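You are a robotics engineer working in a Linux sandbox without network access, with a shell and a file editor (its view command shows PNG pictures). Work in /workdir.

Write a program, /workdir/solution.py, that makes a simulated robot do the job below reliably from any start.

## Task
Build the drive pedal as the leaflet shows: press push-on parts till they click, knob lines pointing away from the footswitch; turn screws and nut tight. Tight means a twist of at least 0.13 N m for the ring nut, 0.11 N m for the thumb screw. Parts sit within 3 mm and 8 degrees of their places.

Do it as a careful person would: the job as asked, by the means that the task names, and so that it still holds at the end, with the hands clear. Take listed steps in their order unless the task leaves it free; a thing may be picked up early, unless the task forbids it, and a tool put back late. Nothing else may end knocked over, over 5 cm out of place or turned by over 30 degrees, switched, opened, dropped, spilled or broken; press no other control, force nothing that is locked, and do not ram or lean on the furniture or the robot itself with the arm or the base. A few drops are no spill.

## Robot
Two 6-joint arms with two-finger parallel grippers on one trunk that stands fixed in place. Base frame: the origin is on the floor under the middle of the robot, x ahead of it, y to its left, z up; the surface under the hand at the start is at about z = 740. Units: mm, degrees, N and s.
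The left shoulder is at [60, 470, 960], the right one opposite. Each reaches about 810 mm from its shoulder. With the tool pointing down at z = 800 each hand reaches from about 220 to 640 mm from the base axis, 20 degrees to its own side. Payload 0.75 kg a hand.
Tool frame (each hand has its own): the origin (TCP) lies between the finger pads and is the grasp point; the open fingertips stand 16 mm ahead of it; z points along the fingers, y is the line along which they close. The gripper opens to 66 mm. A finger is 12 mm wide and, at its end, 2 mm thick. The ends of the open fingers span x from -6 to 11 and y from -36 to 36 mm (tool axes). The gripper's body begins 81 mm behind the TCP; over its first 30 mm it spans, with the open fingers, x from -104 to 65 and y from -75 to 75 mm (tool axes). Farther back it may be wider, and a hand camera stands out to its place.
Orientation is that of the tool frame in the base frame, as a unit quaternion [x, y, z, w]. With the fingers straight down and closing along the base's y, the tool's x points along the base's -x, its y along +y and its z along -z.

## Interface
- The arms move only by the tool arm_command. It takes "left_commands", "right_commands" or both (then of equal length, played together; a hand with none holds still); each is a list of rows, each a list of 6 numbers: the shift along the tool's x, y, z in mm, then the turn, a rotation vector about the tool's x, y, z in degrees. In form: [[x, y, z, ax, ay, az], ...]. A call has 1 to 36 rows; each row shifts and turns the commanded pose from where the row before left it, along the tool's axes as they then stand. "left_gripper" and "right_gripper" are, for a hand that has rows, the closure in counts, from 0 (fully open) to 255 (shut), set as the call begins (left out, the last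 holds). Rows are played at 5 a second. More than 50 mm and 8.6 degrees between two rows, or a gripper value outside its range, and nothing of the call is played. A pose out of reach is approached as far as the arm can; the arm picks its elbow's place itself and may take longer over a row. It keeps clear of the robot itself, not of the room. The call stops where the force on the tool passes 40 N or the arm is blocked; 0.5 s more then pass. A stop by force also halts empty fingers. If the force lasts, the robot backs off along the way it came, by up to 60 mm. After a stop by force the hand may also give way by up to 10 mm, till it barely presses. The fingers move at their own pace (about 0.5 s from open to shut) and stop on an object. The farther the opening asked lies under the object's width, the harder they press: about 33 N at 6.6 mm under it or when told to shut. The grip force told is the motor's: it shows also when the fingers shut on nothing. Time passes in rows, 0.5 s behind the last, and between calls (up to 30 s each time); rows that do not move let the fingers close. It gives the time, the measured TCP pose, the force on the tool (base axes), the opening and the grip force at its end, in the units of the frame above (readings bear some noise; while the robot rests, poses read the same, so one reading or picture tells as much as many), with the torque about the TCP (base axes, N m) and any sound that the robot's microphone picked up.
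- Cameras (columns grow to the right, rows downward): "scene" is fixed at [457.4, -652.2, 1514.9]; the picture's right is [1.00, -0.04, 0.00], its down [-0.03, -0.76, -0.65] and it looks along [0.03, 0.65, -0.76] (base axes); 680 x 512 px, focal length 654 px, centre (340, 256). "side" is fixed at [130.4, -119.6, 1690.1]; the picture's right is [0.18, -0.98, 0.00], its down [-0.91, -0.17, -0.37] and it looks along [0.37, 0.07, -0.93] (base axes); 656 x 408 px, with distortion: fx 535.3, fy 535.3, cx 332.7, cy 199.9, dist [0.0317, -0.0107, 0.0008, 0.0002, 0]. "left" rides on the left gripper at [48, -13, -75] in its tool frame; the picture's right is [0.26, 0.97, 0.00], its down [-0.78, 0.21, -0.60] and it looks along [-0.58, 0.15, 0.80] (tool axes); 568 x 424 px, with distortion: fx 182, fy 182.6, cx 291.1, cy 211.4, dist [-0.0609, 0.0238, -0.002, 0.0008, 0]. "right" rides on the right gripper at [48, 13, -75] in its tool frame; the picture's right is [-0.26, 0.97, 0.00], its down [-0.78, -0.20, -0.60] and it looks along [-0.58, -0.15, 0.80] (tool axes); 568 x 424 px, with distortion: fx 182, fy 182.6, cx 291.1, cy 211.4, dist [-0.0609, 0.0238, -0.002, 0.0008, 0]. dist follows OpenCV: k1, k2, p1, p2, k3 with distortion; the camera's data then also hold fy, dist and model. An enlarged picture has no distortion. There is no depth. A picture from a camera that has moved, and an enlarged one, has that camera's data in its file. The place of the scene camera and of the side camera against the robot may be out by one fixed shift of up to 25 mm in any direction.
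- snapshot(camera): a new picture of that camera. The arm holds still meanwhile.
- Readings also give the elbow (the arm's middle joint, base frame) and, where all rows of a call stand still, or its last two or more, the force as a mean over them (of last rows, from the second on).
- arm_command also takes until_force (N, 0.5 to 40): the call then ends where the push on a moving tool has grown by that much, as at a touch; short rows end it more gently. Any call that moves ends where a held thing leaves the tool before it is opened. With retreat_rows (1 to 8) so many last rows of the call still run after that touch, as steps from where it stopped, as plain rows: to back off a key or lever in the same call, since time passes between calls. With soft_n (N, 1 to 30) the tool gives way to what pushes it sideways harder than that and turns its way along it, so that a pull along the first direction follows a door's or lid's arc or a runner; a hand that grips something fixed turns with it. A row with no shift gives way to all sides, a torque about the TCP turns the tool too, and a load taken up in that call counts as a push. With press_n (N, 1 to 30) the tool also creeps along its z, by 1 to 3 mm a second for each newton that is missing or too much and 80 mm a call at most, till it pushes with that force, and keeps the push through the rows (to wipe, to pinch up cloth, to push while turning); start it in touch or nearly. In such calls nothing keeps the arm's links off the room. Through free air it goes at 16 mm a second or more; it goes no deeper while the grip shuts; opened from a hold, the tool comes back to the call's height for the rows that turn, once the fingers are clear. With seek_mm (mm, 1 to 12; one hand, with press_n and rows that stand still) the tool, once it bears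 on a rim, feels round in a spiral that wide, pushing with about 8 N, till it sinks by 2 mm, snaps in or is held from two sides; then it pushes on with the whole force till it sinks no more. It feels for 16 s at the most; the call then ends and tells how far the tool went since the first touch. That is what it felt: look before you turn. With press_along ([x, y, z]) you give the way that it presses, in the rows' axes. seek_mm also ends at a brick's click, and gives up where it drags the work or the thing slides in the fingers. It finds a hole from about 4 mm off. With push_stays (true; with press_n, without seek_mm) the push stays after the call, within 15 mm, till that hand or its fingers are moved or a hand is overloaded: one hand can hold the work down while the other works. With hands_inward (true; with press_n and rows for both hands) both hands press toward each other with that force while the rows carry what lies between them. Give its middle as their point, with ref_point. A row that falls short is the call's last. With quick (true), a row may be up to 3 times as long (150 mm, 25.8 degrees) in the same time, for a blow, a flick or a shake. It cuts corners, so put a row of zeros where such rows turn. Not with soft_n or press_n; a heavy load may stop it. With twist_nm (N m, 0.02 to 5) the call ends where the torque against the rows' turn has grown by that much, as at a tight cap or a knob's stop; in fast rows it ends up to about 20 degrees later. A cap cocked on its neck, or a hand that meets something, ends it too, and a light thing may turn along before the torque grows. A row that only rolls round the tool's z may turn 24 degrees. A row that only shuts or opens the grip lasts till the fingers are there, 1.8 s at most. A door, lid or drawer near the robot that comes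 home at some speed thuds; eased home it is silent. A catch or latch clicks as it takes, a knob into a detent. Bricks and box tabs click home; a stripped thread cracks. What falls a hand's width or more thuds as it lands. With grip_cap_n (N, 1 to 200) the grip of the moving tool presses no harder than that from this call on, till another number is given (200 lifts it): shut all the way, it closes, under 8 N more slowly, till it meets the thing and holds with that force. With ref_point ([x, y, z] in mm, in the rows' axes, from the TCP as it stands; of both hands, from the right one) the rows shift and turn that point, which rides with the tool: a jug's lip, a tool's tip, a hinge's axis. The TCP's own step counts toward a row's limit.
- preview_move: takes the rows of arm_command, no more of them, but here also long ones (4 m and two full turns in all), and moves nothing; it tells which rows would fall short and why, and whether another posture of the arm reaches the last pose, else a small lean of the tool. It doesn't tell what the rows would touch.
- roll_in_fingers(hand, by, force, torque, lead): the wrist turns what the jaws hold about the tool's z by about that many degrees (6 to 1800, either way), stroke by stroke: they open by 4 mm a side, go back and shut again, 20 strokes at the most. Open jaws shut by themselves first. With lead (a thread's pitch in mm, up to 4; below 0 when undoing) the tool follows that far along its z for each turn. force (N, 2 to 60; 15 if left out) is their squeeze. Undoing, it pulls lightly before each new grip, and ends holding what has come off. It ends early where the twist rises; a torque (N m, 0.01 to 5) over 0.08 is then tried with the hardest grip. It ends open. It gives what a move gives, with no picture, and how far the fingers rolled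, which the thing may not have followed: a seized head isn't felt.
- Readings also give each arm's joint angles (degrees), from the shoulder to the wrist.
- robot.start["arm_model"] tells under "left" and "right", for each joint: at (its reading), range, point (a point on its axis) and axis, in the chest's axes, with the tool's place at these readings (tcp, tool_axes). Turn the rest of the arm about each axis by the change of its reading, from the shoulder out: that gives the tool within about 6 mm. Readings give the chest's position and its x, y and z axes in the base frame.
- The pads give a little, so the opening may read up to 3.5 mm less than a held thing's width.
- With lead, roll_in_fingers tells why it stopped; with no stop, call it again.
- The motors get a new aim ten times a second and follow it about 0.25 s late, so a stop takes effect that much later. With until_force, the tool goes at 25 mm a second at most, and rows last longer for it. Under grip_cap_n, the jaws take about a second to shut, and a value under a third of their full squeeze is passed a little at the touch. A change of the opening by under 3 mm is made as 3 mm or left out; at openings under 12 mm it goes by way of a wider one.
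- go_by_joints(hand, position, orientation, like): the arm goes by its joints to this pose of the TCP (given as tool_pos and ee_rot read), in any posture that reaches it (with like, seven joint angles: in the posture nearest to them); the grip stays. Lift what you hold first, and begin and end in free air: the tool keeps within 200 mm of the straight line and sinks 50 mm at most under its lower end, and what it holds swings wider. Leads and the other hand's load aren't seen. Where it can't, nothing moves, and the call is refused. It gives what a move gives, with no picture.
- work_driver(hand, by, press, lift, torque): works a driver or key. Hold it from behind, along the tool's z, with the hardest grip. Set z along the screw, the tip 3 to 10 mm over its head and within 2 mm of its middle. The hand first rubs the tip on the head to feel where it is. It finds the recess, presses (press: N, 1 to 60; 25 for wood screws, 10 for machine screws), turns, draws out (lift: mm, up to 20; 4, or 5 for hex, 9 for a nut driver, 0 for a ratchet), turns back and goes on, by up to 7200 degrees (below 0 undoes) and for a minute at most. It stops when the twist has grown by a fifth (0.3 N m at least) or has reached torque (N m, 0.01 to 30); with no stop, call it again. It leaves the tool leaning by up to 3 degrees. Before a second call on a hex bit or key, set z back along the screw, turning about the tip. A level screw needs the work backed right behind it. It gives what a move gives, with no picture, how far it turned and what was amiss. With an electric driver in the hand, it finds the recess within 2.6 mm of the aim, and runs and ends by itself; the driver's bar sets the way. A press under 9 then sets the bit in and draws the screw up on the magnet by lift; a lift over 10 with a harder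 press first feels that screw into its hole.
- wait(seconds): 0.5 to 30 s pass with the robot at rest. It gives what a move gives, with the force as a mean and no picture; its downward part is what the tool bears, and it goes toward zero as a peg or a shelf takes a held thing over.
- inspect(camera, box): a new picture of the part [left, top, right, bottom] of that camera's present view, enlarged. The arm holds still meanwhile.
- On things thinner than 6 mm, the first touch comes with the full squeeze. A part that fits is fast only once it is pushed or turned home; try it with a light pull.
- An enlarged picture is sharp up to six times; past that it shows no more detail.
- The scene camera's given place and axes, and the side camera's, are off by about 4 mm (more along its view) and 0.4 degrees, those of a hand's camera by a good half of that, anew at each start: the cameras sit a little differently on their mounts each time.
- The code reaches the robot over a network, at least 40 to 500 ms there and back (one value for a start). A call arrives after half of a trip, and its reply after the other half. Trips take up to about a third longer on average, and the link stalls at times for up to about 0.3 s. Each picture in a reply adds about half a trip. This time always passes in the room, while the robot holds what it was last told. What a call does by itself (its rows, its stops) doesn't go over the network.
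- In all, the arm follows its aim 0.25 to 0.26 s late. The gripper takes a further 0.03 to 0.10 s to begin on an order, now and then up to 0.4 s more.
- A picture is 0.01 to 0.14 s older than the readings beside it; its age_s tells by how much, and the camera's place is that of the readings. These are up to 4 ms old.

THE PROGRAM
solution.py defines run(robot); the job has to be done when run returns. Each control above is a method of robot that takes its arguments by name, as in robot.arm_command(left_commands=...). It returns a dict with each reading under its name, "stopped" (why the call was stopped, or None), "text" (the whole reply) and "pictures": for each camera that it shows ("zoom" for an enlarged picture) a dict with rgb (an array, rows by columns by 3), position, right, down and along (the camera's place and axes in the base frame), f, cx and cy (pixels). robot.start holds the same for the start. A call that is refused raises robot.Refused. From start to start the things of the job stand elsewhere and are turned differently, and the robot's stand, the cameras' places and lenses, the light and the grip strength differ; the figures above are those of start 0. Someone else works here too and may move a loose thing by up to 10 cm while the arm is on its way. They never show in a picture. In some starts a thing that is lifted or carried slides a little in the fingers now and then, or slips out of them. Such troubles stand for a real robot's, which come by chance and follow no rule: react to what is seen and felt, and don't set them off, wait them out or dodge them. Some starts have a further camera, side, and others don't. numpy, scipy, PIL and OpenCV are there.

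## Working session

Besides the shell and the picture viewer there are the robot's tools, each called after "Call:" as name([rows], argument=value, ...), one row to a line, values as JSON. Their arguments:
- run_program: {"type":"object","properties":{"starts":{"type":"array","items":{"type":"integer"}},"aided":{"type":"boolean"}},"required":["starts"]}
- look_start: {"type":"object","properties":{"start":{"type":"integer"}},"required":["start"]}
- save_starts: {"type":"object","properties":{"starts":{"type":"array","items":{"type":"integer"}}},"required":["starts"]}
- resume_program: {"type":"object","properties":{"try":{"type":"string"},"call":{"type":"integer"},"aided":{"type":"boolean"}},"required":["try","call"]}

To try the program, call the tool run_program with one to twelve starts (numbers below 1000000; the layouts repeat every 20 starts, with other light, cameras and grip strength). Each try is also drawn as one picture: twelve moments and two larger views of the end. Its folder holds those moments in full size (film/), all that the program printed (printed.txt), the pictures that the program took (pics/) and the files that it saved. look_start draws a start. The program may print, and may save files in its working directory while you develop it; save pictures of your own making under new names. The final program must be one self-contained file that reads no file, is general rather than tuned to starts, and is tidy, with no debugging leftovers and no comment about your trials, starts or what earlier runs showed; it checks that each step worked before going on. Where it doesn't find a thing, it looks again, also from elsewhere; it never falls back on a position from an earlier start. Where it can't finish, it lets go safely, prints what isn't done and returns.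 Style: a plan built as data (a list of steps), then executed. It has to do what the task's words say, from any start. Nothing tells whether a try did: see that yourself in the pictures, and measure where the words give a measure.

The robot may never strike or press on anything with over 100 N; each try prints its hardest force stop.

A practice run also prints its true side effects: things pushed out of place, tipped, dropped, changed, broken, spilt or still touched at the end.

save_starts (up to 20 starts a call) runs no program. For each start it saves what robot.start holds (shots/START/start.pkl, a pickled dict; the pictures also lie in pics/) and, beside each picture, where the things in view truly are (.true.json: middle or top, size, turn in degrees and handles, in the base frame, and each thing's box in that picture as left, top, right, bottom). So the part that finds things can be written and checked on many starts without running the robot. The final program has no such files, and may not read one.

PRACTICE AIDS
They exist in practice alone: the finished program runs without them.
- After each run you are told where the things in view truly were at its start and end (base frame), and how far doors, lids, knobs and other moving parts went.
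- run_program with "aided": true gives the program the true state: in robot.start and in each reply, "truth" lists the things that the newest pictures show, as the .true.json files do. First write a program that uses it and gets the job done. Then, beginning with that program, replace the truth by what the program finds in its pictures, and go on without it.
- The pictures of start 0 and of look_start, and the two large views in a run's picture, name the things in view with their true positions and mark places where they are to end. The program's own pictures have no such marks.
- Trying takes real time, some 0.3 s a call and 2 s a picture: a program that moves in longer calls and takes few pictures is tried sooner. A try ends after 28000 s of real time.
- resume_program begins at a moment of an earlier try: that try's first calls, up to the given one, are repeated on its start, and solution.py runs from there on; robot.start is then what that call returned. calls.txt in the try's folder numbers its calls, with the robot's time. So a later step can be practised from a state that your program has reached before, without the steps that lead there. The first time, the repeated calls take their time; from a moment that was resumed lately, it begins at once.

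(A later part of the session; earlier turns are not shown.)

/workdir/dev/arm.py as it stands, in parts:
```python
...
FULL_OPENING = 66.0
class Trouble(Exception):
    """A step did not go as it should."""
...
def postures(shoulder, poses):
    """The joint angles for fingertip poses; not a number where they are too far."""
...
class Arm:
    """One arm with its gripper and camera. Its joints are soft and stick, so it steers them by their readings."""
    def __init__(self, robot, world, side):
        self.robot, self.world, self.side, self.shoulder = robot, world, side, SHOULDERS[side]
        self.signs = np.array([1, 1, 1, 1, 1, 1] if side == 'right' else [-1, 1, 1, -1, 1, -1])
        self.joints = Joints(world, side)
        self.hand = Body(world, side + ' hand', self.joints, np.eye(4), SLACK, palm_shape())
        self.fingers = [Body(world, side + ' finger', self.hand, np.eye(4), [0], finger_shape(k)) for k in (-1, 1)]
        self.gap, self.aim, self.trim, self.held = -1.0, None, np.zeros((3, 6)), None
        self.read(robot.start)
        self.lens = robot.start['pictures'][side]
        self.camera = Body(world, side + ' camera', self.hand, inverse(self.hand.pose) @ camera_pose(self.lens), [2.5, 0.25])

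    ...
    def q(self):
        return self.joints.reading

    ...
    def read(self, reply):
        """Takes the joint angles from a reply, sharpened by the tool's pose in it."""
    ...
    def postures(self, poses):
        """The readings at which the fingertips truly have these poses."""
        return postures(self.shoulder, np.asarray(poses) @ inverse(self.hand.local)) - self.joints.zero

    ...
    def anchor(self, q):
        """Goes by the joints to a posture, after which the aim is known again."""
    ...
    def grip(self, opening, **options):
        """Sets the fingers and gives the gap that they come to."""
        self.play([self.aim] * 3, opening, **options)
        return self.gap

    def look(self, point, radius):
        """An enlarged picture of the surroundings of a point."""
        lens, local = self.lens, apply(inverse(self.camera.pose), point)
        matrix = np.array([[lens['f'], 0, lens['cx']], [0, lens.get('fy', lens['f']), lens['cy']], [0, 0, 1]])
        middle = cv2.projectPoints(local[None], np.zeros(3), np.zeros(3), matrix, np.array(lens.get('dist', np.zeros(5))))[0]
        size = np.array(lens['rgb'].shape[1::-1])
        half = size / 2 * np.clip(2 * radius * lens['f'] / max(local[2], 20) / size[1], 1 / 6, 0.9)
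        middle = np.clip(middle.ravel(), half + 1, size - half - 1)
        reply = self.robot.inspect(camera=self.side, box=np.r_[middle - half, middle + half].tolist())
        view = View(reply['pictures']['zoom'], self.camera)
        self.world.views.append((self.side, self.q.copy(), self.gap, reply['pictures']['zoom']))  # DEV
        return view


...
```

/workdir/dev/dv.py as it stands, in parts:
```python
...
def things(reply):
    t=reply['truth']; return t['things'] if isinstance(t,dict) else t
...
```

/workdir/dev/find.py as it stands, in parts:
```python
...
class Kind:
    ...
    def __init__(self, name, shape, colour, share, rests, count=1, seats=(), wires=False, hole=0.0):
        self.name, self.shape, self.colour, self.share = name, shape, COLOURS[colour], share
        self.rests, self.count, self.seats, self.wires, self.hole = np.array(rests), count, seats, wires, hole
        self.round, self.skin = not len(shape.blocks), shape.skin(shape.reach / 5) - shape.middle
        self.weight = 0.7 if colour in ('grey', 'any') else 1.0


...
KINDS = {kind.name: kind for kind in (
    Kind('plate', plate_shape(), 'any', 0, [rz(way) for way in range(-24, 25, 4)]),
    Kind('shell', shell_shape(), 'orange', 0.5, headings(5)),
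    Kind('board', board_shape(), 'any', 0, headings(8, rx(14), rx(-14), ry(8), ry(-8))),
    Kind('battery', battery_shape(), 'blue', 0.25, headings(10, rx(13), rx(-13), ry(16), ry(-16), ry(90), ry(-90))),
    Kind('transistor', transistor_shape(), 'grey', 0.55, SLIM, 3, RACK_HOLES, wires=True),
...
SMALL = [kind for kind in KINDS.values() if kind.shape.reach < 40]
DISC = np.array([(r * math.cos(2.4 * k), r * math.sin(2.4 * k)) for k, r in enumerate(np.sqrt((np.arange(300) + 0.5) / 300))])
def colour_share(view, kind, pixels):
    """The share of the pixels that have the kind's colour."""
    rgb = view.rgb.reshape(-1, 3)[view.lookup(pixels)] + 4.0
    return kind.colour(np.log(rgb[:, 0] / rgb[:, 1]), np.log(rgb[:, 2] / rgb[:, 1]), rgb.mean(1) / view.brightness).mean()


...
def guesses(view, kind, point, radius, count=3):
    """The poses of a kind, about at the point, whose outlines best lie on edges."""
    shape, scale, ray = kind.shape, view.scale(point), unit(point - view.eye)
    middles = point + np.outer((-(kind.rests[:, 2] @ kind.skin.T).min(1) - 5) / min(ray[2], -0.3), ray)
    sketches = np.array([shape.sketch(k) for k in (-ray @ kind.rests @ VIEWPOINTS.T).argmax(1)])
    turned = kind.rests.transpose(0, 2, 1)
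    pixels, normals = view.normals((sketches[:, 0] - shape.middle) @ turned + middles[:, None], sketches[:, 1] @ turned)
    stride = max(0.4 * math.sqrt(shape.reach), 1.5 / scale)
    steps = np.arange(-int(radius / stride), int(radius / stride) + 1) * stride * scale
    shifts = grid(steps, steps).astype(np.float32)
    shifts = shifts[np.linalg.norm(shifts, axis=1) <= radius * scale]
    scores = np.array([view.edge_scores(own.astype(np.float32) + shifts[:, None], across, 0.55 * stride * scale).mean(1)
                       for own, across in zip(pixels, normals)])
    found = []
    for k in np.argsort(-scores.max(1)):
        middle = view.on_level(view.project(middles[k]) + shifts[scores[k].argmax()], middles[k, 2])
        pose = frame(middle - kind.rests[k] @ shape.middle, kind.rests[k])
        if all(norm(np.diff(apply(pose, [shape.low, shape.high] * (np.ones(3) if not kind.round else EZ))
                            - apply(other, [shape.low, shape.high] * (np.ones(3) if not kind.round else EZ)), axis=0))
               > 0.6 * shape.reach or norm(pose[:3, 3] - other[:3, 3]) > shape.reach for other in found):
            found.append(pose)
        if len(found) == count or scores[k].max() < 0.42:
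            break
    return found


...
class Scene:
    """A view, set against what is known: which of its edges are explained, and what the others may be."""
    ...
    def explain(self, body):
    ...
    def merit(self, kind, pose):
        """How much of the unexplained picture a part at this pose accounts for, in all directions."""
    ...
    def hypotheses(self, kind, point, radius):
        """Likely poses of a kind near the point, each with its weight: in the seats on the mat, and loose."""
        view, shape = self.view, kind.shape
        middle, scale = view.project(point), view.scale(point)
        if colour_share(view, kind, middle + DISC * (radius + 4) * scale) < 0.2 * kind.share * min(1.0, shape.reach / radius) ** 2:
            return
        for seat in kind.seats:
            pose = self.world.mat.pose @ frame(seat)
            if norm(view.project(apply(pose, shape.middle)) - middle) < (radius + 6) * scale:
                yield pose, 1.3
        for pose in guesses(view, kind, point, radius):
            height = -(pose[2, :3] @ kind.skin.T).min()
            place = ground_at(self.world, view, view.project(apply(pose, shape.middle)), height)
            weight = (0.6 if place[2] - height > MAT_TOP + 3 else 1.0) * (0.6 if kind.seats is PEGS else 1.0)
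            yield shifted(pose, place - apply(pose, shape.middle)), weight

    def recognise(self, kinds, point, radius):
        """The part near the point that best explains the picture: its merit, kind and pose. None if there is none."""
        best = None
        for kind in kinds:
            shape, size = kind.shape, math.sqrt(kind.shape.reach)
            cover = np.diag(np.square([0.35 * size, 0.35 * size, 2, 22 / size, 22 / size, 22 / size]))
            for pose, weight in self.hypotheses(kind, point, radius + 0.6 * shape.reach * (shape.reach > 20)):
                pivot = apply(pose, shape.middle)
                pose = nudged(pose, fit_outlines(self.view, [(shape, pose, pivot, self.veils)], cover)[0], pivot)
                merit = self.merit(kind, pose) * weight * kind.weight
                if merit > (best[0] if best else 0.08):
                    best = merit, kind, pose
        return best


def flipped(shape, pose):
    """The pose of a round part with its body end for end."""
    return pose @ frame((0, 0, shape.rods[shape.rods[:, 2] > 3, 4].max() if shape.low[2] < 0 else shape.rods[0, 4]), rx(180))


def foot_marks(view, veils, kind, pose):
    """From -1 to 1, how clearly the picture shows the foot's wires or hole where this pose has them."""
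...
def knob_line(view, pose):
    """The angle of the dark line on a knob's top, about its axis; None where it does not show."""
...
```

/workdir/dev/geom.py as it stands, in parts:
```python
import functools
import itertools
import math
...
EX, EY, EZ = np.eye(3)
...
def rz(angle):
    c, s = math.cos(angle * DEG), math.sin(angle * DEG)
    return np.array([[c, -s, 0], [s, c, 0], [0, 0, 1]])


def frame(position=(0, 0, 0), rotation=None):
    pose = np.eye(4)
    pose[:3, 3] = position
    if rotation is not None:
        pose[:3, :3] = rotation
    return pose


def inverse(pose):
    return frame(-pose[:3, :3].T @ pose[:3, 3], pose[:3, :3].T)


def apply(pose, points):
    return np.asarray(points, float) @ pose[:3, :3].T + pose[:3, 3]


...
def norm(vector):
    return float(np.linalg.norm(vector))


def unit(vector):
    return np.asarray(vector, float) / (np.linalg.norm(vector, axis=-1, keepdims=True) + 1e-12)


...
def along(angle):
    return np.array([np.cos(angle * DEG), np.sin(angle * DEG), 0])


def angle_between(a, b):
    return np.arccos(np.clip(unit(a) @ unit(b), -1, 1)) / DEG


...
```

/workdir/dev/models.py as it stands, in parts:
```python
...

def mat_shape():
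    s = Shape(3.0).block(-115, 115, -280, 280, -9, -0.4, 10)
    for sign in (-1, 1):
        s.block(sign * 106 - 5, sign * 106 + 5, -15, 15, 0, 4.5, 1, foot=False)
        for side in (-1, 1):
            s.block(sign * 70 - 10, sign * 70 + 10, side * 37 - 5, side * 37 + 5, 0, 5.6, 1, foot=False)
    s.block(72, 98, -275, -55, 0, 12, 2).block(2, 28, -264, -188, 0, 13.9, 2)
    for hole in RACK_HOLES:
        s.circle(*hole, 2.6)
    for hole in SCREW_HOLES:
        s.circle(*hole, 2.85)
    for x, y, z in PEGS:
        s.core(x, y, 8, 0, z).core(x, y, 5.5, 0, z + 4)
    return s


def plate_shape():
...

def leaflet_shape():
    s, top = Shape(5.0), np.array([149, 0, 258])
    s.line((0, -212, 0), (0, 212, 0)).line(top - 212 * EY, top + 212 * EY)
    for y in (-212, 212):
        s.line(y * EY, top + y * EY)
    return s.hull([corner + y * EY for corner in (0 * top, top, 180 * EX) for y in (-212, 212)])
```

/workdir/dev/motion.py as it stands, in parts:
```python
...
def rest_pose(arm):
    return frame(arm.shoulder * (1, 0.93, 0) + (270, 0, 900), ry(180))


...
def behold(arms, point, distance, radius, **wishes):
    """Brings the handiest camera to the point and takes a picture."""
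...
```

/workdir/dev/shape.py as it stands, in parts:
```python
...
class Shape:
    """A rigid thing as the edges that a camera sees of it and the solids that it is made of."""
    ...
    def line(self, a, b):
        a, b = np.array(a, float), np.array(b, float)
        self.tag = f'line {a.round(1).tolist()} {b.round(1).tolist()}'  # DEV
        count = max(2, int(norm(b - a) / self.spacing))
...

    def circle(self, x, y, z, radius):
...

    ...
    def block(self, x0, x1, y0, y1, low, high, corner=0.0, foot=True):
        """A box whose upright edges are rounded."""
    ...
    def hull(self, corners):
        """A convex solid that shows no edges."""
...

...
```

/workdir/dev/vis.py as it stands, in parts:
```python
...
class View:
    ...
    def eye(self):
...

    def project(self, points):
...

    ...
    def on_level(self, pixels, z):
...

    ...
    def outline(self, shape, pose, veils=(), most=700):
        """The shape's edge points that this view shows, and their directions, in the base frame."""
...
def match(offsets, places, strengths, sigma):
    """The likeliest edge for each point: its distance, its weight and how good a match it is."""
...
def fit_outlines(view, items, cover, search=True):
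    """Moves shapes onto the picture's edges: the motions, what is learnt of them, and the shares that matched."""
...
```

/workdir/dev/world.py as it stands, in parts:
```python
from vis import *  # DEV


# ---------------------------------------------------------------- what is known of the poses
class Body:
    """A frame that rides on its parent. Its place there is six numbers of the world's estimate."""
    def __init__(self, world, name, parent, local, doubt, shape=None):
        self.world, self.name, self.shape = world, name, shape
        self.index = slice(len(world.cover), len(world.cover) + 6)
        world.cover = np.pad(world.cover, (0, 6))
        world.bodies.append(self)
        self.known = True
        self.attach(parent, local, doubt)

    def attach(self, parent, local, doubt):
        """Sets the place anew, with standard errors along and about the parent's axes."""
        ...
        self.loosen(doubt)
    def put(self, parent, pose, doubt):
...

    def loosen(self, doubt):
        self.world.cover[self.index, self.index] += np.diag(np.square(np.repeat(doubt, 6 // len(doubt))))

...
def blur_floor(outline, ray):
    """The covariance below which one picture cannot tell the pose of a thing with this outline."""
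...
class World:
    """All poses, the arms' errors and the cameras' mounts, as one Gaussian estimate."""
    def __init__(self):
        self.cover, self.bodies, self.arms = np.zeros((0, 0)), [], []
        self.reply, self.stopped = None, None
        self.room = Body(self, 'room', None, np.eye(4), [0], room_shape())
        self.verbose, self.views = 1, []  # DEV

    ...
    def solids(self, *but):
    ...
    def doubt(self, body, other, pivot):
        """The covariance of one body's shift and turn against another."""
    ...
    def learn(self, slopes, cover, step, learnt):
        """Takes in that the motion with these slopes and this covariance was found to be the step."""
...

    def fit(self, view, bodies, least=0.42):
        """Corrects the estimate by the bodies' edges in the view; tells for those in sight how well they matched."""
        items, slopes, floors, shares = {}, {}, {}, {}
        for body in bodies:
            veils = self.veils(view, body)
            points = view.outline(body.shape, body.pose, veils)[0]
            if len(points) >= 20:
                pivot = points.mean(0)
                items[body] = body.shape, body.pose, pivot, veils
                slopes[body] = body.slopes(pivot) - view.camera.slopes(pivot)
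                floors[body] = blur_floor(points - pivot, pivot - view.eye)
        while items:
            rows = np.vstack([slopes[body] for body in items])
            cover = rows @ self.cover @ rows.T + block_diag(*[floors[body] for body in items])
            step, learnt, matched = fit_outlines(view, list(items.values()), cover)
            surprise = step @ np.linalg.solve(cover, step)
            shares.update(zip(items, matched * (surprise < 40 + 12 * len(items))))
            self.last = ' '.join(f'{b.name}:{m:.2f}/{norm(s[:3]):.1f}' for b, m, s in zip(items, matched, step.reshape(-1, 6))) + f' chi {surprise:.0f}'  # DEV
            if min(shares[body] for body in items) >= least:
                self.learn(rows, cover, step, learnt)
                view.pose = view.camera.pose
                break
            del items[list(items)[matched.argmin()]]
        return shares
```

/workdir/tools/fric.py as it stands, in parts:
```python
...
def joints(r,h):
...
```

View /workdir/view/s.png

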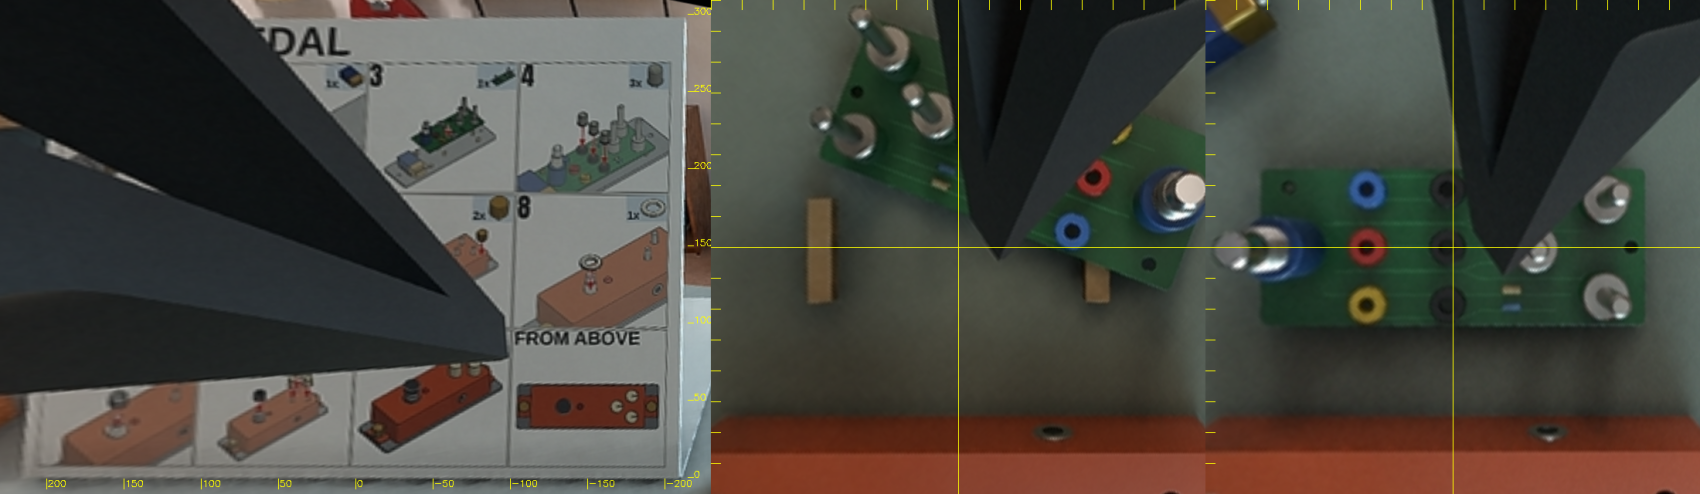

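```bash
cd /workdir && python3 - <<'EOF'
s=open('dev/models.py').read()
s=s.replace("""        for side in (-1, 1):
            s.block(sign * 70 - 10""","""        s.block(sign * 45 - 4, sign * 45 + 4, 169, 203, 0, 8, 0.5, foot=False)
        for side in (-1, 1):
            s.block(sign * 70 - 10""")
a=s.index('def leaflet_shape')
s=s[:a]+'''def leaflet_shape():
    s, up = Shape(5.0), unit((149, 0, 258))
    for rise in (0, 96, 184, 270, 299):
        s.line(rise * up - 208 * EY, rise * up + 208 * EY)
    for y in (-212, -101.5, 0, 101.5, 212):
        s.line(8 * up + y * EY, 270 * up + y * EY)
    return s.hull([corner + y * EY for corner in (0 * up, 299 * up, 180 * EX) for y in (-212, 212)])
'''
open('dev/models.py','w').write(s)

s=open('dev/world.py').read()
a=s.index('    def fit(')
s=s[:a]+'''    def sighted(self, view, bodies):
        """For those of the bodies that the view shows: what a fit needs, their slopes and their least doubt."""
        found = {}
        for body in bodies:
            veils = self.veils(view, body)
            points = view.outline(body.shape, body.pose, veils)[0]
            if len(points) >= 20:
                pivot = points.mean(0)
                found[body] = ((body.shape, body.pose, pivot, veils), body.slopes(pivot) - view.camera.slopes(pivot),
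                               blur_floor(points - pivot, pivot - view.eye), len(points))
        return found

    def trial(self, view, sighted):
        """Fits the bodies together: how well each matched, and what would be learnt."""
        items, slopes, floors, _ = zip(*sighted.values())
        rows = np.vstack(slopes)
        cover = rows @ self.cover @ rows.T + block_diag(*floors)
        step, learnt, matched = fit_outlines(view, items, cover)
        surprise = step @ np.linalg.solve(cover, step)
        self.last = ' '.join(f'{b.name}:{m:.2f}/{norm(s[:3]):.1f}' for b, m, s in zip(sighted, matched, step.reshape(-1, 6))) + f' chi {surprise:.0f}'  # DEV
        return matched * (0.5 if surprise > 40 + 12 * len(items) else 1), (rows, cover, step, learnt)

    def fit(self, view, bodies, least=0.4):
        """Corrects the estimate by the bodies' edges in the view; tells for those in sight how well they matched."""
        sighted, shares = self.sighted(view, bodies), {}
        while sighted:
            matched, lesson = self.trial(view, sighted)
            shares.update(zip(sighted, matched))
            if matched.min() >= least:
                self.learn(*lesson)
                view.pose = view.camera.pose
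                break
            del sighted[list(sighted)[matched.argmin()]]
        return shares
'''
s=s.replace('''    def loosen(self, doubt):''','''    def pass_to(self, parent):
        """Lets the body ride on another parent, and keeps what is known of its pose."""
        pose, back = self.pose, inverse(parent.pose)
        rows = block_diag(back[:3, :3], back[:3, :3]) @ (self.slopes(pose[:3, 3]) - parent.slopes(pose[:3, 3]))
        change = np.eye(len(self.world.cover))
        change[self.index] = rows
        self.world.cover = change @ self.world.cover @ change.T
        self.parent, self.local = parent, back @ pose

    def loosen(self, doubt):''')
s=s.replace("self.cover, self.bodies, self.arms = np.zeros((0, 0)), [], []","self.cover, self.bodies, self.arms, self.parts = np.zeros((0, 0)), [], [], []")
open('dev/world.py','w').write(s)

s=open('dev/find.py').read()
s=s.replace("""        if colour_share(view, kind, middle + DISC * (radius + 4) * scale) < 0.2 * kind.share * min(1.0, shape.reach / radius) ** 2:
            return""","""        least = 0.4 * kind.share * min(1.0, (shape.high - shape.low).min() / 2 / (radius + 4)) ** 2
        if colour_share(view, kind, middle + DISC * (radius + 4) * scale) < least:
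            return""")
s=s.replace("""                merit = self.merit(kind, pose) * weight * kind.weight
""","""                merit = self.merit(kind, pose)
                if merit > 0 and (kind.wires or kind.hole):
                    marks = [foot_marks(self.view, self.veils, kind, end) for end in (pose, flipped(shape, pose))]
                    pose = flipped(shape, pose) if marks[1] > marks[0] and weight <= 1 else pose
                    merit += 0.15 * max(marks) * kind.wires
                merit *= weight * kind.weight
""")
s=s.replace("self.weight = 0.7 if colour in ('grey', 'any') else 1.0","self.weight = 0.8 if colour == 'grey' else 1.0")
s=s.replace("""        if all(norm(np.diff(apply(pose, [shape.low, shape.high] * (np.ones(3) if not kind.round else EZ))
                            - apply(other, [shape.low, shape.high] * (np.ones(3) if not kind.round else EZ)), axis=0))
               > 0.6 * shape.reach or norm(pose[:3, 3] - other[:3, 3]) > shape.reach for other in found):
            found.append(pose)""","""        if all(np.abs(apply(pose, kind.ends) - apply(other, kind.ends)).max() > 0.3 * shape.reach for other in found):
            found.append(pose)""")
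s=s.replace("        self.weight = 0.8","        self.ends = np.array([shape.low, shape.high]) * (EZ if self.round else 1)\n        self.weight = 0.8")
open('dev/find.py','w').write(s)
EOF
export OMP_NUM_THREADS=1 OPENBLAS_NUM_THREADS=1; (python3 tools/surv.py 20 26 28 33 39 & python3 tools/surv.py 22 27 31 35 29; wait)
```

```text
20 42s ba1.03 wa1.21 tr0.63 tr0.34 tr0.49 bl0.68 ye0.91 la1.05 nu1.11 ca0.78 kn1.13 kn0.80 kn0.92 sc0.73 sc1.00 | EXTRA 6 [('yellow', 516, -485, 750, 0.26), ('nut', 402, -94, 751, 0.18)]
26 53s ba0.93 wa2.08 tr0.64 tr0.31 tr0.55 bl1.14 ye0.87 la1.00 nu0.87 ca0.81 kn1.10 kn1.05 kn0.72 sc1.01 sc0.41 | EXTRA 11 [('nut', 675, -177, 752, 0.28), ('yellow', 505, -470, 748, 0.26), ('screw', 720, -440, 752, 0.23), ('transi', 435, -46, 754, 0.22), ('knob', 704, 221, 748, 0.2), ('knob', 410, -20, 763, 0.19), ('knob', 540, 88, 787, 0.18)]
28 38s ba1.67 wa1.18 MISS transistor [534.0, -136.0, 753.0] tr0.29 tr0.65 bl0.60 ye1.01 la1.09 nu1.08 ca0.76 kn0.79 kn0.92 kn0.52 sc1.10 sc0.93 | EXTRA 6 [('knob', 401, -93, 754, 0.19)]
33 42s ba1.58 wa1.19 tr0.28 tr0.24 tr0.20 bl0.56 ye1.14 la0.82 nu1.04 ca0.93 kn0.64 kn0.93 kn0.75 sc0.77 sc0.90 | EXTRA 6 [('screw', 517, -486, 749, 0.29), ('yellow', 697, -476, 745, 0.2), ('transi', 682, -218, 745, 0.18)]
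39 46s ba2.01 wa1.21 tr0.89 tr0.32 tr0.23 bl0.49 ye1.24 la0.60 nu1.13 ca1.03 kn0.83 kn0.51 kn0.76 sc0.61 sc1.38 | EXTRA 7 [('transi', 682, 190, 746, 0.26), ('nut', 596, -96, 766, 0.19)]
22 42s ba1.19 wa1.70 tr0.52 tr0.63 tr0.42 bl0.44 ye0.90 la0.62 nu0.90 ca1.18 kn0.97 kn0.54 kn0.52 sc0.66 sc0.51 | EXTRA 4 [('knob', 547, -9, 799, 0.17)]
27 42s ba1.17 wa1.20 tr0.54 tr0.35 tr0.43 bl0.73 ye0.90 la0.78 nu1.08 ca0.56 kn0.70 kn0.36 kn0.66 sc0.69 sc1.18 | EXTRA 6 [('yellow', 519, -483, 749, 0.21)]
31 44s ba1.84 wa1.20 tr0.59 tr0.31 tr0.50 bl0.93 ye0.98 la1.04 nu1.14 ca0.74 kn1.05 kn0.81 kn0.57 sc0.92 sc0.46 | EXTRA 11 [('nut', 463, -99, 761, 0.22), ('cap', 583, -15, 758, 0.21), ('nut', 405, -91, 750, 0.17)]
35 45s ba0.84 wa1.54 tr0.29 tr0.37 tr0.22 bl0.71 ye0.83 la0.74 nu0.77 ca0.94 kn0.92 kn0.72 kn0.68 sc0.57 sc0.44 | EXTRA 10 [('transi', 756, -231, 750, 0.35), ('knob', 753, -180, 752, 0.29), ('knob', 753, -196, 752, 0.27), ('screw', 500, 144, 767, 0.17)]
29 49s ba1.54 wa1.17 tr0.34 tr0.28 tr0.18 bl0.56 ye0.83 la1.27 nu1.05 ca0.59 kn0.82 kn0.47 kn0.65 sc0.54 sc1.05 | EXTRA 14 [('batter', 543, 179, 776, 0.21), ('screw', 702, -517, 751, 0.2), ('transi', 456, 184, 755, 0.18), ('transi', 496, 146, 759, 0.18), ('knob', 466, 160, 760, 0.17)]
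```

```bash
cd /workdir && cat > dev/search.py <<'EOF'
from find import *  # DEV


# ---------------------------------------------------------------- looking for the parts

TABLE_GRID = [np.array([x, y, MAT_TOP]) for k, y in enumerate(range(-400, 201, 120))
              for x in (330, 450, 570, 690)[::(-1) ** k]]
RINGS = [radius * along(angle) for radius, step in ((0, 360), (95, 60), (190, 30)) for angle in range(0, 360, step)]


class Part(Body):
    """One of the kit's things. Once it is fitted, it rides on what it is fitted to."""

    def __init__(self, world, kind, pose):
        super().__init__(world, kind.name, None, pose, [0], kind.shape)
        self.kind, self.fitted, self.footing = kind, False, 0.0
        world.parts.append(self)
        self.lay(pose)

    @property
    def big(self):
        return self.shape.reach > 40

    def lay(self, pose, doubt=(3.5, 7)):
        mat = self.world.mat
        aboard = (np.abs(apply(inverse(mat.pose) @ pose, self.shape.middle)[:2]) < mat.shape.high[:2]).all()
        self.put(mat if aboard else None, pose, doubt)
        self.known, self.misses = True, 0


def parts_of(world, name):
    return [part for part in world.parts if part.known and part.name == name]


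def missing(world, kinds):
    return [kind for kind in kinds if len(parts_of(world, kind.name)) < kind.count]


def arms_for(world, point):
    """The arms on whose side the point lies."""
    return [arm for arm in world.arms if point[1] * np.sign(arm.shoulder[1]) > -130]


def register(world, view, *others):
    """Fits the view to the big things in it, and counts against those that it does not show where they should be."""
    held = [arm.held for arm in world.arms]
    bodies = [world.mat, world.plate] + [part for part in world.parts if part.known and part.big and part not in held + [*others]]
    shares = world.fit(view, bodies + [*others])
    for body in bodies:
        if body in shares and (shares[body] >= 0.4 or shares[body] < 0.25):
            body.misses = 0 if shares[body] >= 0.4 else body.misses + 1
    note(world, view, world.last)  # DEV
    return shares


def glance(world, point, distance, radius, arms=None, **wishes):
    view = behold(arms or arms_for(world, point), point, distance, radius, **wishes)
    register(world, view)
    return view


def lock_on(world, view, bodies, poses, doubt):
    """Tries poses for the first of the bodies, and keeps the one from which most edges match."""
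    best = (0, None)
    for pose in poses:
        bodies[0].put(None, pose, doubt)
        sighted = world.sighted(view, bodies)
        if sighted:
            matched, lesson = world.trial(view, sighted)
            best = max(best, (np.dot(matched - 0.2, [entry[3] for entry in sighted.values()]), pose), key=lambda pair: pair[0])
    bodies[0].put(None, poses[0] if best[1] is None else best[1], doubt)
    return min(world.fit(view, bodies).values(), default=0) >= 0.4


def find_mat(world):
    """Finds the work mat by the base plate on it."""
    for ring, arm in zip(RINGS, itertools.cycle(world.arms[::-1])):
        point = world.mat.pose[:3, 3] + ring
        view = behold([arm], point, 310, 250, way=(0.4, -0.3 * np.sign(arm.shoulder[1]), -1))
        poses = [frame((*pose[:2, 3], MAT_TOP), pose[:3, :3]) for pose in guesses(view, KINDS['plate'], point + 5 * EZ, 130, 5)]
        world.plate.attach(world.mat, np.eye(4), [0.7, 0.7, 0.05, 0.05, 0.05, 0.4])
        found = lock_on(world, view, [world.mat, world.plate], poses, [12, 12, 0.1, 0.02, 0.02, 2.5])
        note(world, view, 'mat ' + world.last)  # DEV
        if found:
            world.mat.misses = world.plate.misses = 0
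            return
    raise Trouble('the work mat is not to be seen')


def find_leaflet(world):
    """Finds the leaflet's stand, so that the hands keep off it."""
    for y in (-170, -260, -80):
        view = behold(world.arms[1:], np.array([700, y, 780.0]), 260, 200, way=(1, 0.5, -1))
        register(world, view)
        poses = [frame((685, y, TABLE + 1)) for y in range(-120, 121, 20)]
        found = lock_on(world, view, [world.leaflet], poses, [10, 10, 0.5, 0.1, 0.5, 2])
        note(world, view, 'leaflet ' + world.last)  # DEV
        if found:
            return
    raise Trouble('the leaflet is not to be seen')


def find_big(world, kind, centre):
    """Finds the shell or the circuit board in wide views."""
    for ring in RINGS[:7] + [1.3 * ring for ring in RINGS[7:]]:
        point = np.array([*(centre + 1.2 * ring)[:2].clip((280, -420), (650, 260)), MAT_TOP + 5])
        view = glance(world, point, 270, 170)
        found = Scene(world, view).recognise([kind], point, 60)
        if found and found[0] > 0.3:
            part = Part(world, kind, found[2])
            part.lay(found[2], (4, 4))
            if locate(world, part):
                return part
    raise Trouble(f'the {kind.name} is not to be seen')


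def scan(world, view):
    """Enters the new parts that a view shows clearly; gives the other strange places, with merit and likely kind."""
    scene, leads, tried = Scene(world, view), [], []
    scale = view.scale(view.on_level((view.width / 2, view.height / 2), MAT_TOP))
    spots = scene.spots(scale)
    while spots:
        tried.append(spots.pop(0))
        merit, kind, pose = scene.recognise(SMALL, tried[-1], 11) or (0, None, None)
        place = apply(pose, kind.shape.middle) if kind else tried[-1]
        if any(norm((place - part.middle)[:2]) < 0.6 * part.shape.reach + 1 for part in world.parts if part.known and not part.big):
            continue
        if merit > (0.3 if scale > 5 and missing(world, [kind]) else 0.55):
            scene.explain(Part(world, kind, pose))
            world.fit(view, world.parts[-1:])
            spots = [spot for spot in scene.spots(scale) if all(norm(spot - other) > 6 for other in tried)]
            note(world, view, f'new {kind.name} {merit:.2f} {place.round()}')  # DEV
        else:
            leads.append((merit - 0.1 * (place[2] > MAT_TOP + 12), kind, place))
    return leads


def follow_leads(world, leads, kinds, least, most):
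    """Looks closely at the most promising of the strange places, while parts of these kinds are missing."""
    for _ in range(most):
        lacking = missing(world, kinds)
        leads[:] = [lead for lead in leads if all(norm(lead[2] - part.middle) > 9 for part in world.parts if part.known)]
        leads.sort(key=lambda lead: lead[0] if lead[1] in lacking else 0.2 * min(lead[0], 0.3))
        if not lacking or not leads or (leads[-1][0] if leads[-1][1] in lacking else 0) < least:
            return
        place = leads.pop()[2]
        leads[:] = [lead for lead in leads if norm(lead[2] - place) > 15]
        with contextlib.suppress(Trouble):
            scan(world, glance(world, place, 130, 32))


def survey(world, kinds, points, thorough=False):
    """Looks over these places, and then over the whole table from other sides, till all of the kinds are found."""
    for way, shift in ((-EZ, 0), ((0.5, 0.3, -1), (-50, 60, 0)), ((-0.3, -0.4, -1), (30, -50, 0))):
        leads = []
        for point in points:
            if not thorough and not missing(world, kinds):
                return
            with contextlib.suppress(Trouble):
                leads += scan(world, glance(world, point, 200, 85, way=way))
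            follow_leads(world, leads, kinds, 0.2, 0 if thorough else 2)
        follow_leads(world, leads, kinds, -1, 14)
        points, thorough = [point + shift for point in TABLE_GRID], False
    if missing(world, kinds):
        raise Trouble(f'a {missing(world, kinds)[0].name} is not to be seen')


def search(world, kind, centre):
    """Finds a part that is not where it was."""
    if kind.shape.reach > 40:
        find_big(world, kind, centre)
    else:
        points = [np.array([*(centre + ring)[:2], MAT_TOP]) for ring in RINGS]
        survey(world, [kind], [point for point in points if 240 < point[0] < 740 and -500 < point[1] < 300])


def observe(world, view, part):
    """Fits a part in a close view, and settles which end is its foot. False if it is not there."""
    kind = part.kind
    if register(world, view, part).get(part, 0) < 0.4:
        return False
    if (kind.wires or kind.hole) and not part.fitted:
        veils = world.veils(view, part)
        part.footing += foot_marks(view, veils, kind, part.pose) - foot_marks(view, veils, kind, flipped(part.shape, part.pose))
        if part.footing < 0:
            part.local, part.footing = flipped(part.shape, part.local), -part.footing
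            part.loosen([0.5, 2])
            world.fit(view, [part])
    if kind.name == 'knob' and angle_between(part.pose[:3, 2], view.eye - part.middle) < 65:
        line = knob_line(view, part.pose)
        part.local = part.local @ frame(rotation=rz(line or 0))
    return True


def locate(world, part, arms=None):
    """Measures a loose part from two sides or more. False, and the part is forgotten, if it is not there."""
    kind, ways, good, misses = part.kind, [], 0, 0
    distance, radius = (190, 1.05 * part.shape.reach) if part.big else (125, part.shape.reach + 14)
    part.loosen([1, 3] if kind.round else [1, 1])
    for attempt in range(6):
        unsure = (kind.wires or kind.hole) and part.footing < 1
        if good >= 2 and not unsure:
            return True
        way = -EZ + part.pose[:3, 2] * (1, 1, 0) * (-1) ** attempt * (unsure and attempt > 0)
        view = behold(arms or arms_for(world, part.middle), part.middle, distance, radius, way=way, unlike=ways[-2:], but=[part])
        ways.append(part.middle - view.eye)
        if observe(world, view, part):
            good += 1
            continue
        part.known = False
        found = Scene(world, view).recognise([kind], part.middle, 14)
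        if found and found[0] > 0.15:
            part.lay(found[2])
            part.footing = 0.0
            good = int(observe(world, view, part))
        else:
            misses += 1
            part.known = misses < 2
            if not part.known:
                return False
    part.known = good >= 2
    return part.known


def get_bearings(world):
    """Calibrates the hands and their cameras on the things themselves, and finds all the parts."""
    for arm in world.arms:
        arm.anchor(arm.postures(rest_pose(arm)))
        arm.grip(30)
        world.fit(arm.look(apply(arm.pose, (0, 0, -14)), 24), arm.fingers)
        arm.grip(FULL_OPENING)
    find_mat(world)
    for arm in world.arms[::-1]:
        side = np.sign(arm.shoulder[1])
        for y, distance, radius, way in ((20, 310, 260, (0.1, -0.5 * side, -1)), (80, 240, 190, (0.6, 0.1 * side, -1))):
            glance(world, apply(world.mat.pose, (0, side * y, 0)), distance, radius, [arm], way=way)
    for name, y in (('shell', 100), ('board', 186)):
        find_big(world, KINDS[name], apply(world.mat.pose, (0, y, 0)))
    find_leaflet(world)
    survey(world, SMALL, TABLE_GRID, thorough=True)


def make_world(robot):
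    world = World()
    world.arms = [Arm(robot, world, side) for side in ('left', 'right')]
    world.mat = Body(world, 'mat', None, frame((520, -60, MAT_TOP)), [0], mat_shape())
    world.plate = Body(world, 'plate', world.mat, np.eye(4), [0], plate_shape())
    world.leaflet = Body(world, 'leaflet', None, frame((670, 0, TABLE)), [0], leaflet_shape())
    return world
EOF
python3 - <<'EOF'
s=open('/workdir/dev/geom.py').read()
s=s.replace("import functools\n","import contextlib\nimport functools\n"); open('/workdir/dev/geom.py','w').write(s)
s=open('/workdir/dev/world.py').read()
s=s.replace("        self.known = True\n","        self.known, self.misses = True, 0\n")
s=s.replace("self.verbose, self.views = 1, []  # DEV","self.verbose, self.views, self.last = 1, [], ''  # DEV")
s=s.replace("from vis import *  # DEV\n","from vis import *  # DEV\nfrom devlog import note, say  # DEV\n")
open('/workdir/dev/world.py','w').write(s)
s=open('/workdir/dev/arm.py').read()
s=s.replace("        self.world.views.append((self.side, self.q.copy(), self.gap, reply['pictures']['zoom']))  # DEV\n","")
open('/workdir/dev/arm.py','w').write(s)
EOF
cat > dev/devlog.py <<'EOF'
"""Development only: annotated pictures, a log file, and saved states for resume_program."""
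import os, pickle, sys, time, cv2, numpy as np
np.set_printoptions(suppress=True, precision=2, linewidth=200, legacy='1.25')
STATE = dict(calls=0, n=0, clock=0.0, t0=time.time())
def say(*a):
    with open('log.txt', 'a') as f:
        print(f"[c{STATE['calls']} t{STATE['clock']:.0f} r{time.time()-STATE['t0']:.0f}]", *[f'{x:.2f}' if isinstance(x, float) else x for x in a], file=f)
def note(world, view, text=''):
    im = np.ascontiguousarray(view.rgb[..., ::-1])
    for b in world.solids():
        if len(b.shape.points):
            for u in view.project(view.outline(b.shape, b.pose, world.veils(view, b), 1500)[0]):
                cv2.circle(im, (int(round(u[0])), int(round(u[1]))), 0, (0, 255, 255), -1)
    STATE['n'] += 1
    cv2.putText(im, f"{STATE['n']} {text}"[:70], (4, 16), 0, .45, (0, 255, 255), 1)
    cv2.imwrite(f"v{STATE['n']:04d}.jpg", im, [1, 88])
    say(f"v{STATE['n']}", view.camera.name[0], text)
class Counted:
    def __init__(self, robot): self.robot = robot; self.start = robot.start; self.Refused = robot.Refused
    def __getattr__(self, name):
        f = getattr(self.robot, name)
        def call(**kw):
            STATE['calls'] += 1
            r = f(**kw)
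            STATE['clock'] = r.get('clock', STATE['clock'])
            if r.get('truth'): STATE['truth'] = r['truth']
            extra = [l for l in r['text'].split('\n') if 'sound' in l.lower() or 'heard' in l.lower()]
            if r.get('stopped') or extra: say('  !', name, r.get('stopped'), extra)
            return r
        return call
def _registry(ns):
    reg = {'kind:' + k: v for k, v in ns['KINDS'].items()}
    reg.update({'shape:' + k: v.shape for k, v in ns['KINDS'].items()})
    return reg
def save(world, name, ns):
    reg = {id(v): k for k, v in _registry(ns).items()}; reg[id(world.arms[0].robot)] = 'robot'
    with open(f'{name}.state', 'wb') as f:
        p = pickle.Pickler(f); p.persistent_id = lambda o: reg.get(id(o)); p.dump((world, dict(calls=STATE['calls'], clock=STATE['clock'])))
    say('SAVED', name, 'call', STATE['calls'])
def load(path, robot, ns):
    reg = _registry(ns); reg['robot'] = robot
    with open(path, 'rb') as f:
        p = pickle.Unpickler(f); p.persistent_load = reg.__getitem__; world, st = p.load()
    STATE.update(st)
    world.mat.shape, world.plate.shape, world.leaflet.shape = ns['mat_shape'](), ns['plate_shape'](), ns['leaflet_shape']()
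    for a in world.arms:
        a.hand.shape = ns['palm_shape']()
        for f, k in zip(a.fingers, (-1, 1)): f.shape = ns['finger_shape'](k)
    return world
EOF
cat > solution.py <<'EOF'
import sys; sys.path.insert(0,'/workdir/dev')
import search, devlog
from search import *
def run(robot):
    w=make_world(devlog.Counted(robot))
    get_bearings(w)
    devlog.save(w,'found',vars(sys.modules['search']))
    for p in w.parts:
        if p.known: say(p.name,p.middle,f'tilt {angle_between(p.pose[:3,2],EZ):.0f}',p.parent and p.parent.name)
    say(w.mat.pose[:3,3],w.leaflet.pose[:3,3],[a.joints.zero for a in w.arms])
EOF
```

```text
(no output)
```

Call:
run_program(starts=[0,2])

```text
start 0: the program crashed; ended at 256 s after 91 calls; force stops 0; side effects: none; picture: runs/020_start0/film.png
truly, at the start (base frame, mm): block battery middle [395.0, 115.0, 753.0], turned -48.0 degrees; circuit board middle [530.0, 126.0, 781.0], turned -90.0 degrees; pedal shell middle [530.0, 40.0, 766.0], turned -90.0 degrees; nylon washer middle [545.0, -150.0, 758.0], turned -90.0 degrees; transistor middle [543.0, -234.0, 753.0], turned -134.0 degrees; transistor middle [674.0, -281.0, 745.0], turned -11.0 degrees; transistor middle [559.0, -126.0, 753.0], turned 75.0 degrees; blue capacitor middle [533.0, -165.0, 754.0], turned -156.0 degrees; yellow capacitor middle [615.0, -282.0, 766.0], turned -90.0 degrees; red lamp middle [585.0, -308.0, 753.0], turned 54.0 degrees; ring nut middle [545.0, -205.0, 761.0], turned -90.0 degrees; footswitch cap middle [402.0, -141.0, 751.0], turned 76.0 degrees; pointer knob middle [509.0, -202.0, 757.0], turned -177.0 degrees; pointer knob middle [424.0, -260.0, 757.0], turned 173.0 degrees; pointer knob middle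 [465.0, -331.0, 757.0], turned -53.0 degrees; thumb screw middle [587.0, -228.0, 757.0], turned 124.0 degrees
truly, at the end (base frame, mm): block battery middle [395.0, 115.0, 753.0], turned -48.0 degrees; circuit board middle [530.0, 126.0, 781.0], turned -90.0 degrees; pedal shell middle [530.0, 40.0, 766.0], turned -90.0 degrees; nylon washer middle [545.0, -150.0, 758.0], turned -90.0 degrees; transistor middle [543.0, -234.0, 753.0], turned -134.0 degrees; transistor middle [674.0, -281.0, 745.0], turned -11.0 degrees; transistor middle [559.0, -126.0, 753.0], turned 75.0 degrees; blue capacitor middle [533.0, -165.0, 754.0], turned -156.0 degrees; yellow capacitor middle [615.0, -282.0, 766.0], turned -90.0 degrees; red lamp middle [585.0, -308.0, 753.0], turned 54.0 degrees; ring nut middle [545.0, -205.0, 761.0], turned -90.0 degrees; footswitch cap middle [402.0, -141.0, 751.0], turned 76.0 degrees; pointer knob middle [509.0, -202.0, 757.0], turned -177.0 degrees; pointer knob middle [424.0, -260.0, 757.0], turned 173.0 degrees; pointer knob middle [466.0, -245.0, 757.0], turned -55.0 degrees; thumb screw middle [587.0, -228.0, 757.0], turned 124.0 degrees
Traceback (most recent call last):
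  File "solution.py", line 6, in run
    get_bearings(w)
    ~~~~~~~~~~~~^^^
  File "/workdir/dev/search.py", line 240, in get_bearings
    survey(world, SMALL, TABLE_GRID, thorough=True)
    ~~~~~~^^^^^^^^^^^^^^^^^^^^^^^^^^^^^^^^^^^^^^^^^
  File "/workdir/dev/search.py", line 162, in survey
    follow_leads(world, leads, kinds, -1, 14)
    ~~~~~~~~~~~~^^^^^^^^^^^^^^^^^^^^^^^^^^^^^
  File "/workdir/dev/search.py", line 149, in follow_leads
    scan(world, glance(world, place, 130, 32))
    ~~~~^^^^^^^^^^^^^^^^^^^^^^^^^^^^^^^^^^^^^^
  File "/workdir/dev/search.py", line 128, in scan
    if merit > (0.3 if scale > 5 and missing(world, [kind]) else 0.55):
                                     ~~~~~~~^^^^^^^^^^^^^^^
  File "/workdir/dev/search.py", line 36, in missing
    return [kind for kind in kinds if len(parts_of(world, kind.name)) < kind.count]
                                                          ^^^^^^^^^
AttributeError: 'NoneType' object has no attribute 'name'

start 2: the program crashed; ended at 258 s after 98 calls; force stops 0; side effects: none; picture: runs/020_start2/film.png
truly, at the start (base frame, mm): block battery middle [446.0, 149.0, 757.0], turned 34.0 degrees; circuit board middle [530.0, 76.0, 781.0], turned -90.0 degrees; pedal shell middle [530.0, -10.0, 766.0], turned -90.0 degrees; nylon washer middle [545.0, -200.0, 758.0], turned -90.0 degrees; transistor middle [660.0, -333.0, 745.0], turned 166.0 degrees; transistor middle [643.0, -191.0, 753.0], turned 128.0 degrees; transistor middle [541.0, -225.0, 753.0], turned 84.0 degrees; blue capacitor middle [658.0, -256.0, 745.0], turned 104.0 degrees; yellow capacitor middle [615.0, -332.0, 766.0], turned -90.0 degrees; red lamp middle [581.0, -335.0, 753.0], turned 39.0 degrees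; ring nut middle [545.0, -255.0, 761.0], turned -90.0 degrees; footswitch cap middle [386.0, -270.0, 746.0], turned -167.0 degrees; pointer knob middle [500.0, -208.0, 757.0], turned -175.0 degrees; pointer knob middle [513.0, -356.0, 757.0], turned 154.0 degrees; pointer knob middle [458.0, -419.0, 748.0], turned 149.0 degrees; thumb screw middle [686.0, -273.0, 748.0], turned -149.0 degrees
truly, at the end (base frame, mm): block battery middle [446.0, 149.0, 757.0], turned 34.0 degrees; circuit board middle [530.0, 76.0, 781.0], turned -90.0 degrees; pedal shell middle [530.0, -10.0, 766.0], turned -90.0 degrees; nylon washer middle [545.0, -200.0, 758.0], turned -90.0 degrees; transistor middle [660.0, -333.0, 745.0], turned 166.0 degrees; transistor middle [643.0, -191.0, 753.0], turned 128.0 degrees; transistor middle [541.0, -225.0, 753.0], turned 84.0 degrees; blue capacitor middle [658.0, -256.0, 745.0], turned 104.0 degrees; yellow capacitor middle [615.0, -332.0, 766.0], turned -90.0 degrees; red lamp middle [581.0, -335.0, 753.0], turned 39.0 degrees; ring nut middle [545.0, -255.0, 761.0], turned -90.0 degrees; footswitch cap middle [386.0, -270.0, 746.0], turned -167.0 degrees; pointer knob middle [500.0, -208.0, 757.0], turned -175.0 degrees; pointer knob middle [513.0, -356.0, 757.0], turned 154.0 degrees; pointer knob middle [458.0, -419.0, 748.0], turned 149.0 degrees; thumb screw middle [686.0, -273.0, 748.0], turned -149.0 degrees
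Traceback (most recent call last):
  File "solution.py", line 6, in run
    get_bearings(w)
    ~~~~~~~~~~~~^^^
  File "/workdir/dev/search.py", line 240, in get_bearings
    survey(world, SMALL, TABLE_GRID, thorough=True)
    ~~~~~~^^^^^^^^^^^^^^^^^^^^^^^^^^^^^^^^^^^^^^^^^
  File "/workdir/dev/search.py", line 162, in survey
    follow_leads(world, leads, kinds, -1, 14)
    ~~~~~~~~~~~~^^^^^^^^^^^^^^^^^^^^^^^^^^^^^
  File "/workdir/dev/search.py", line 149, in follow_leads
    scan(world, glance(world, place, 130, 32))
    ~~~~^^^^^^^^^^^^^^^^^^^^^^^^^^^^^^^^^^^^^^
  File "/workdir/dev/search.py", line 128, in scan
    if merit > (0.3 if scale > 5 and missing(world, [kind]) else 0.55):
                                     ~~~~~~~^^^^^^^^^^^^^^^
  File "/workdir/dev/search.py", line 36, in missing
    return [kind for kind in kinds if len(parts_of(world, kind.name)) < kind.count]
                                                          ^^^^^^^^^
AttributeError: 'NoneType' object has no attribute 'name'
```

```bash
cd /workdir && sed -i 's/if merit > (0.3 if scale > 5 and missing(world, \[kind\]) else 0.55):/if kind and merit > (0.3 if scale > 5 and missing(world, [kind]) else 0.55):/' dev/search.py && cut -c1-110 runs/020_start0/log.txt | sed 's/^\[c[0-9]* //' | awk 'NR<16 || /new/ || NR>52'
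```

```text
t17 r15] v1 r mat mat:0.73/2.7 plate:0.62/1.0 chi 1
t21 r19] v2 r mat:0.65/4.1 plate:0.68/5.1 chi 8
t27 r24] v3 r mat:0.66/2.9 plate:0.61/3.0 chi 9
t38 r34] v4 l mat:0.72/8.4 plate:0.73/7.7 chi 6
t42 r38] v5 l mat:0.52/0.8 plate:0.61/0.8 chi 3
t46 r41] v6 l mat:0.60/1.4 plate:0.76/1.5 chi 6
t49 r45] v7 l mat:0.54/1.0 plate:0.79/0.6 shell:0.84/0.7 chi 7
t54 r49] v8 l mat:0.49/0.5 plate:0.72/0.6 shell:0.84/0.3 chi 7
t58 r53] v9 l mat:0.60/0.4 plate:0.72/0.8 shell:0.84/0.8 chi 8
t62 r57] v10 l mat:0.73/0.3 shell:0.90/0.3 board:0.67/0.2 chi 4
t66 r61] v11 l mat:0.50/0.3 shell:0.94/0.1 board:0.67/0.6 chi 6
t78 r70] v12 r mat:0.57/2.3 shell:0.80/2.3 board:0.49/2.4 chi 8
t78 r71] v13 r leaflet leaflet:0.57/39.0 chi 42
t83 r75] v14 r leaflet:0.57/39.0 chi 42
t87 r79] v15 r mat:0.57/0.8 chi 3
t105 r99] v20 r new nut 0.77 [ 544. -204.  758.]
t121 r120] v23 r new knob 0.63 [ 423. -260.  758.]
t131 r131] v26 r new washer 0.65 [ 544. -152.  758.]
t182 r195] v35 r new battery 0.72 [393. 115. 751.]
t251 r272] v44 r new knob 0.42 [ 508. -204.  756.]
t251 r273] v45 r new blue capacitor 0.56 [ 531. -167.  756.]
t256 r279] v47 r new screw 0.40 [ 586. -230.  758.]
```

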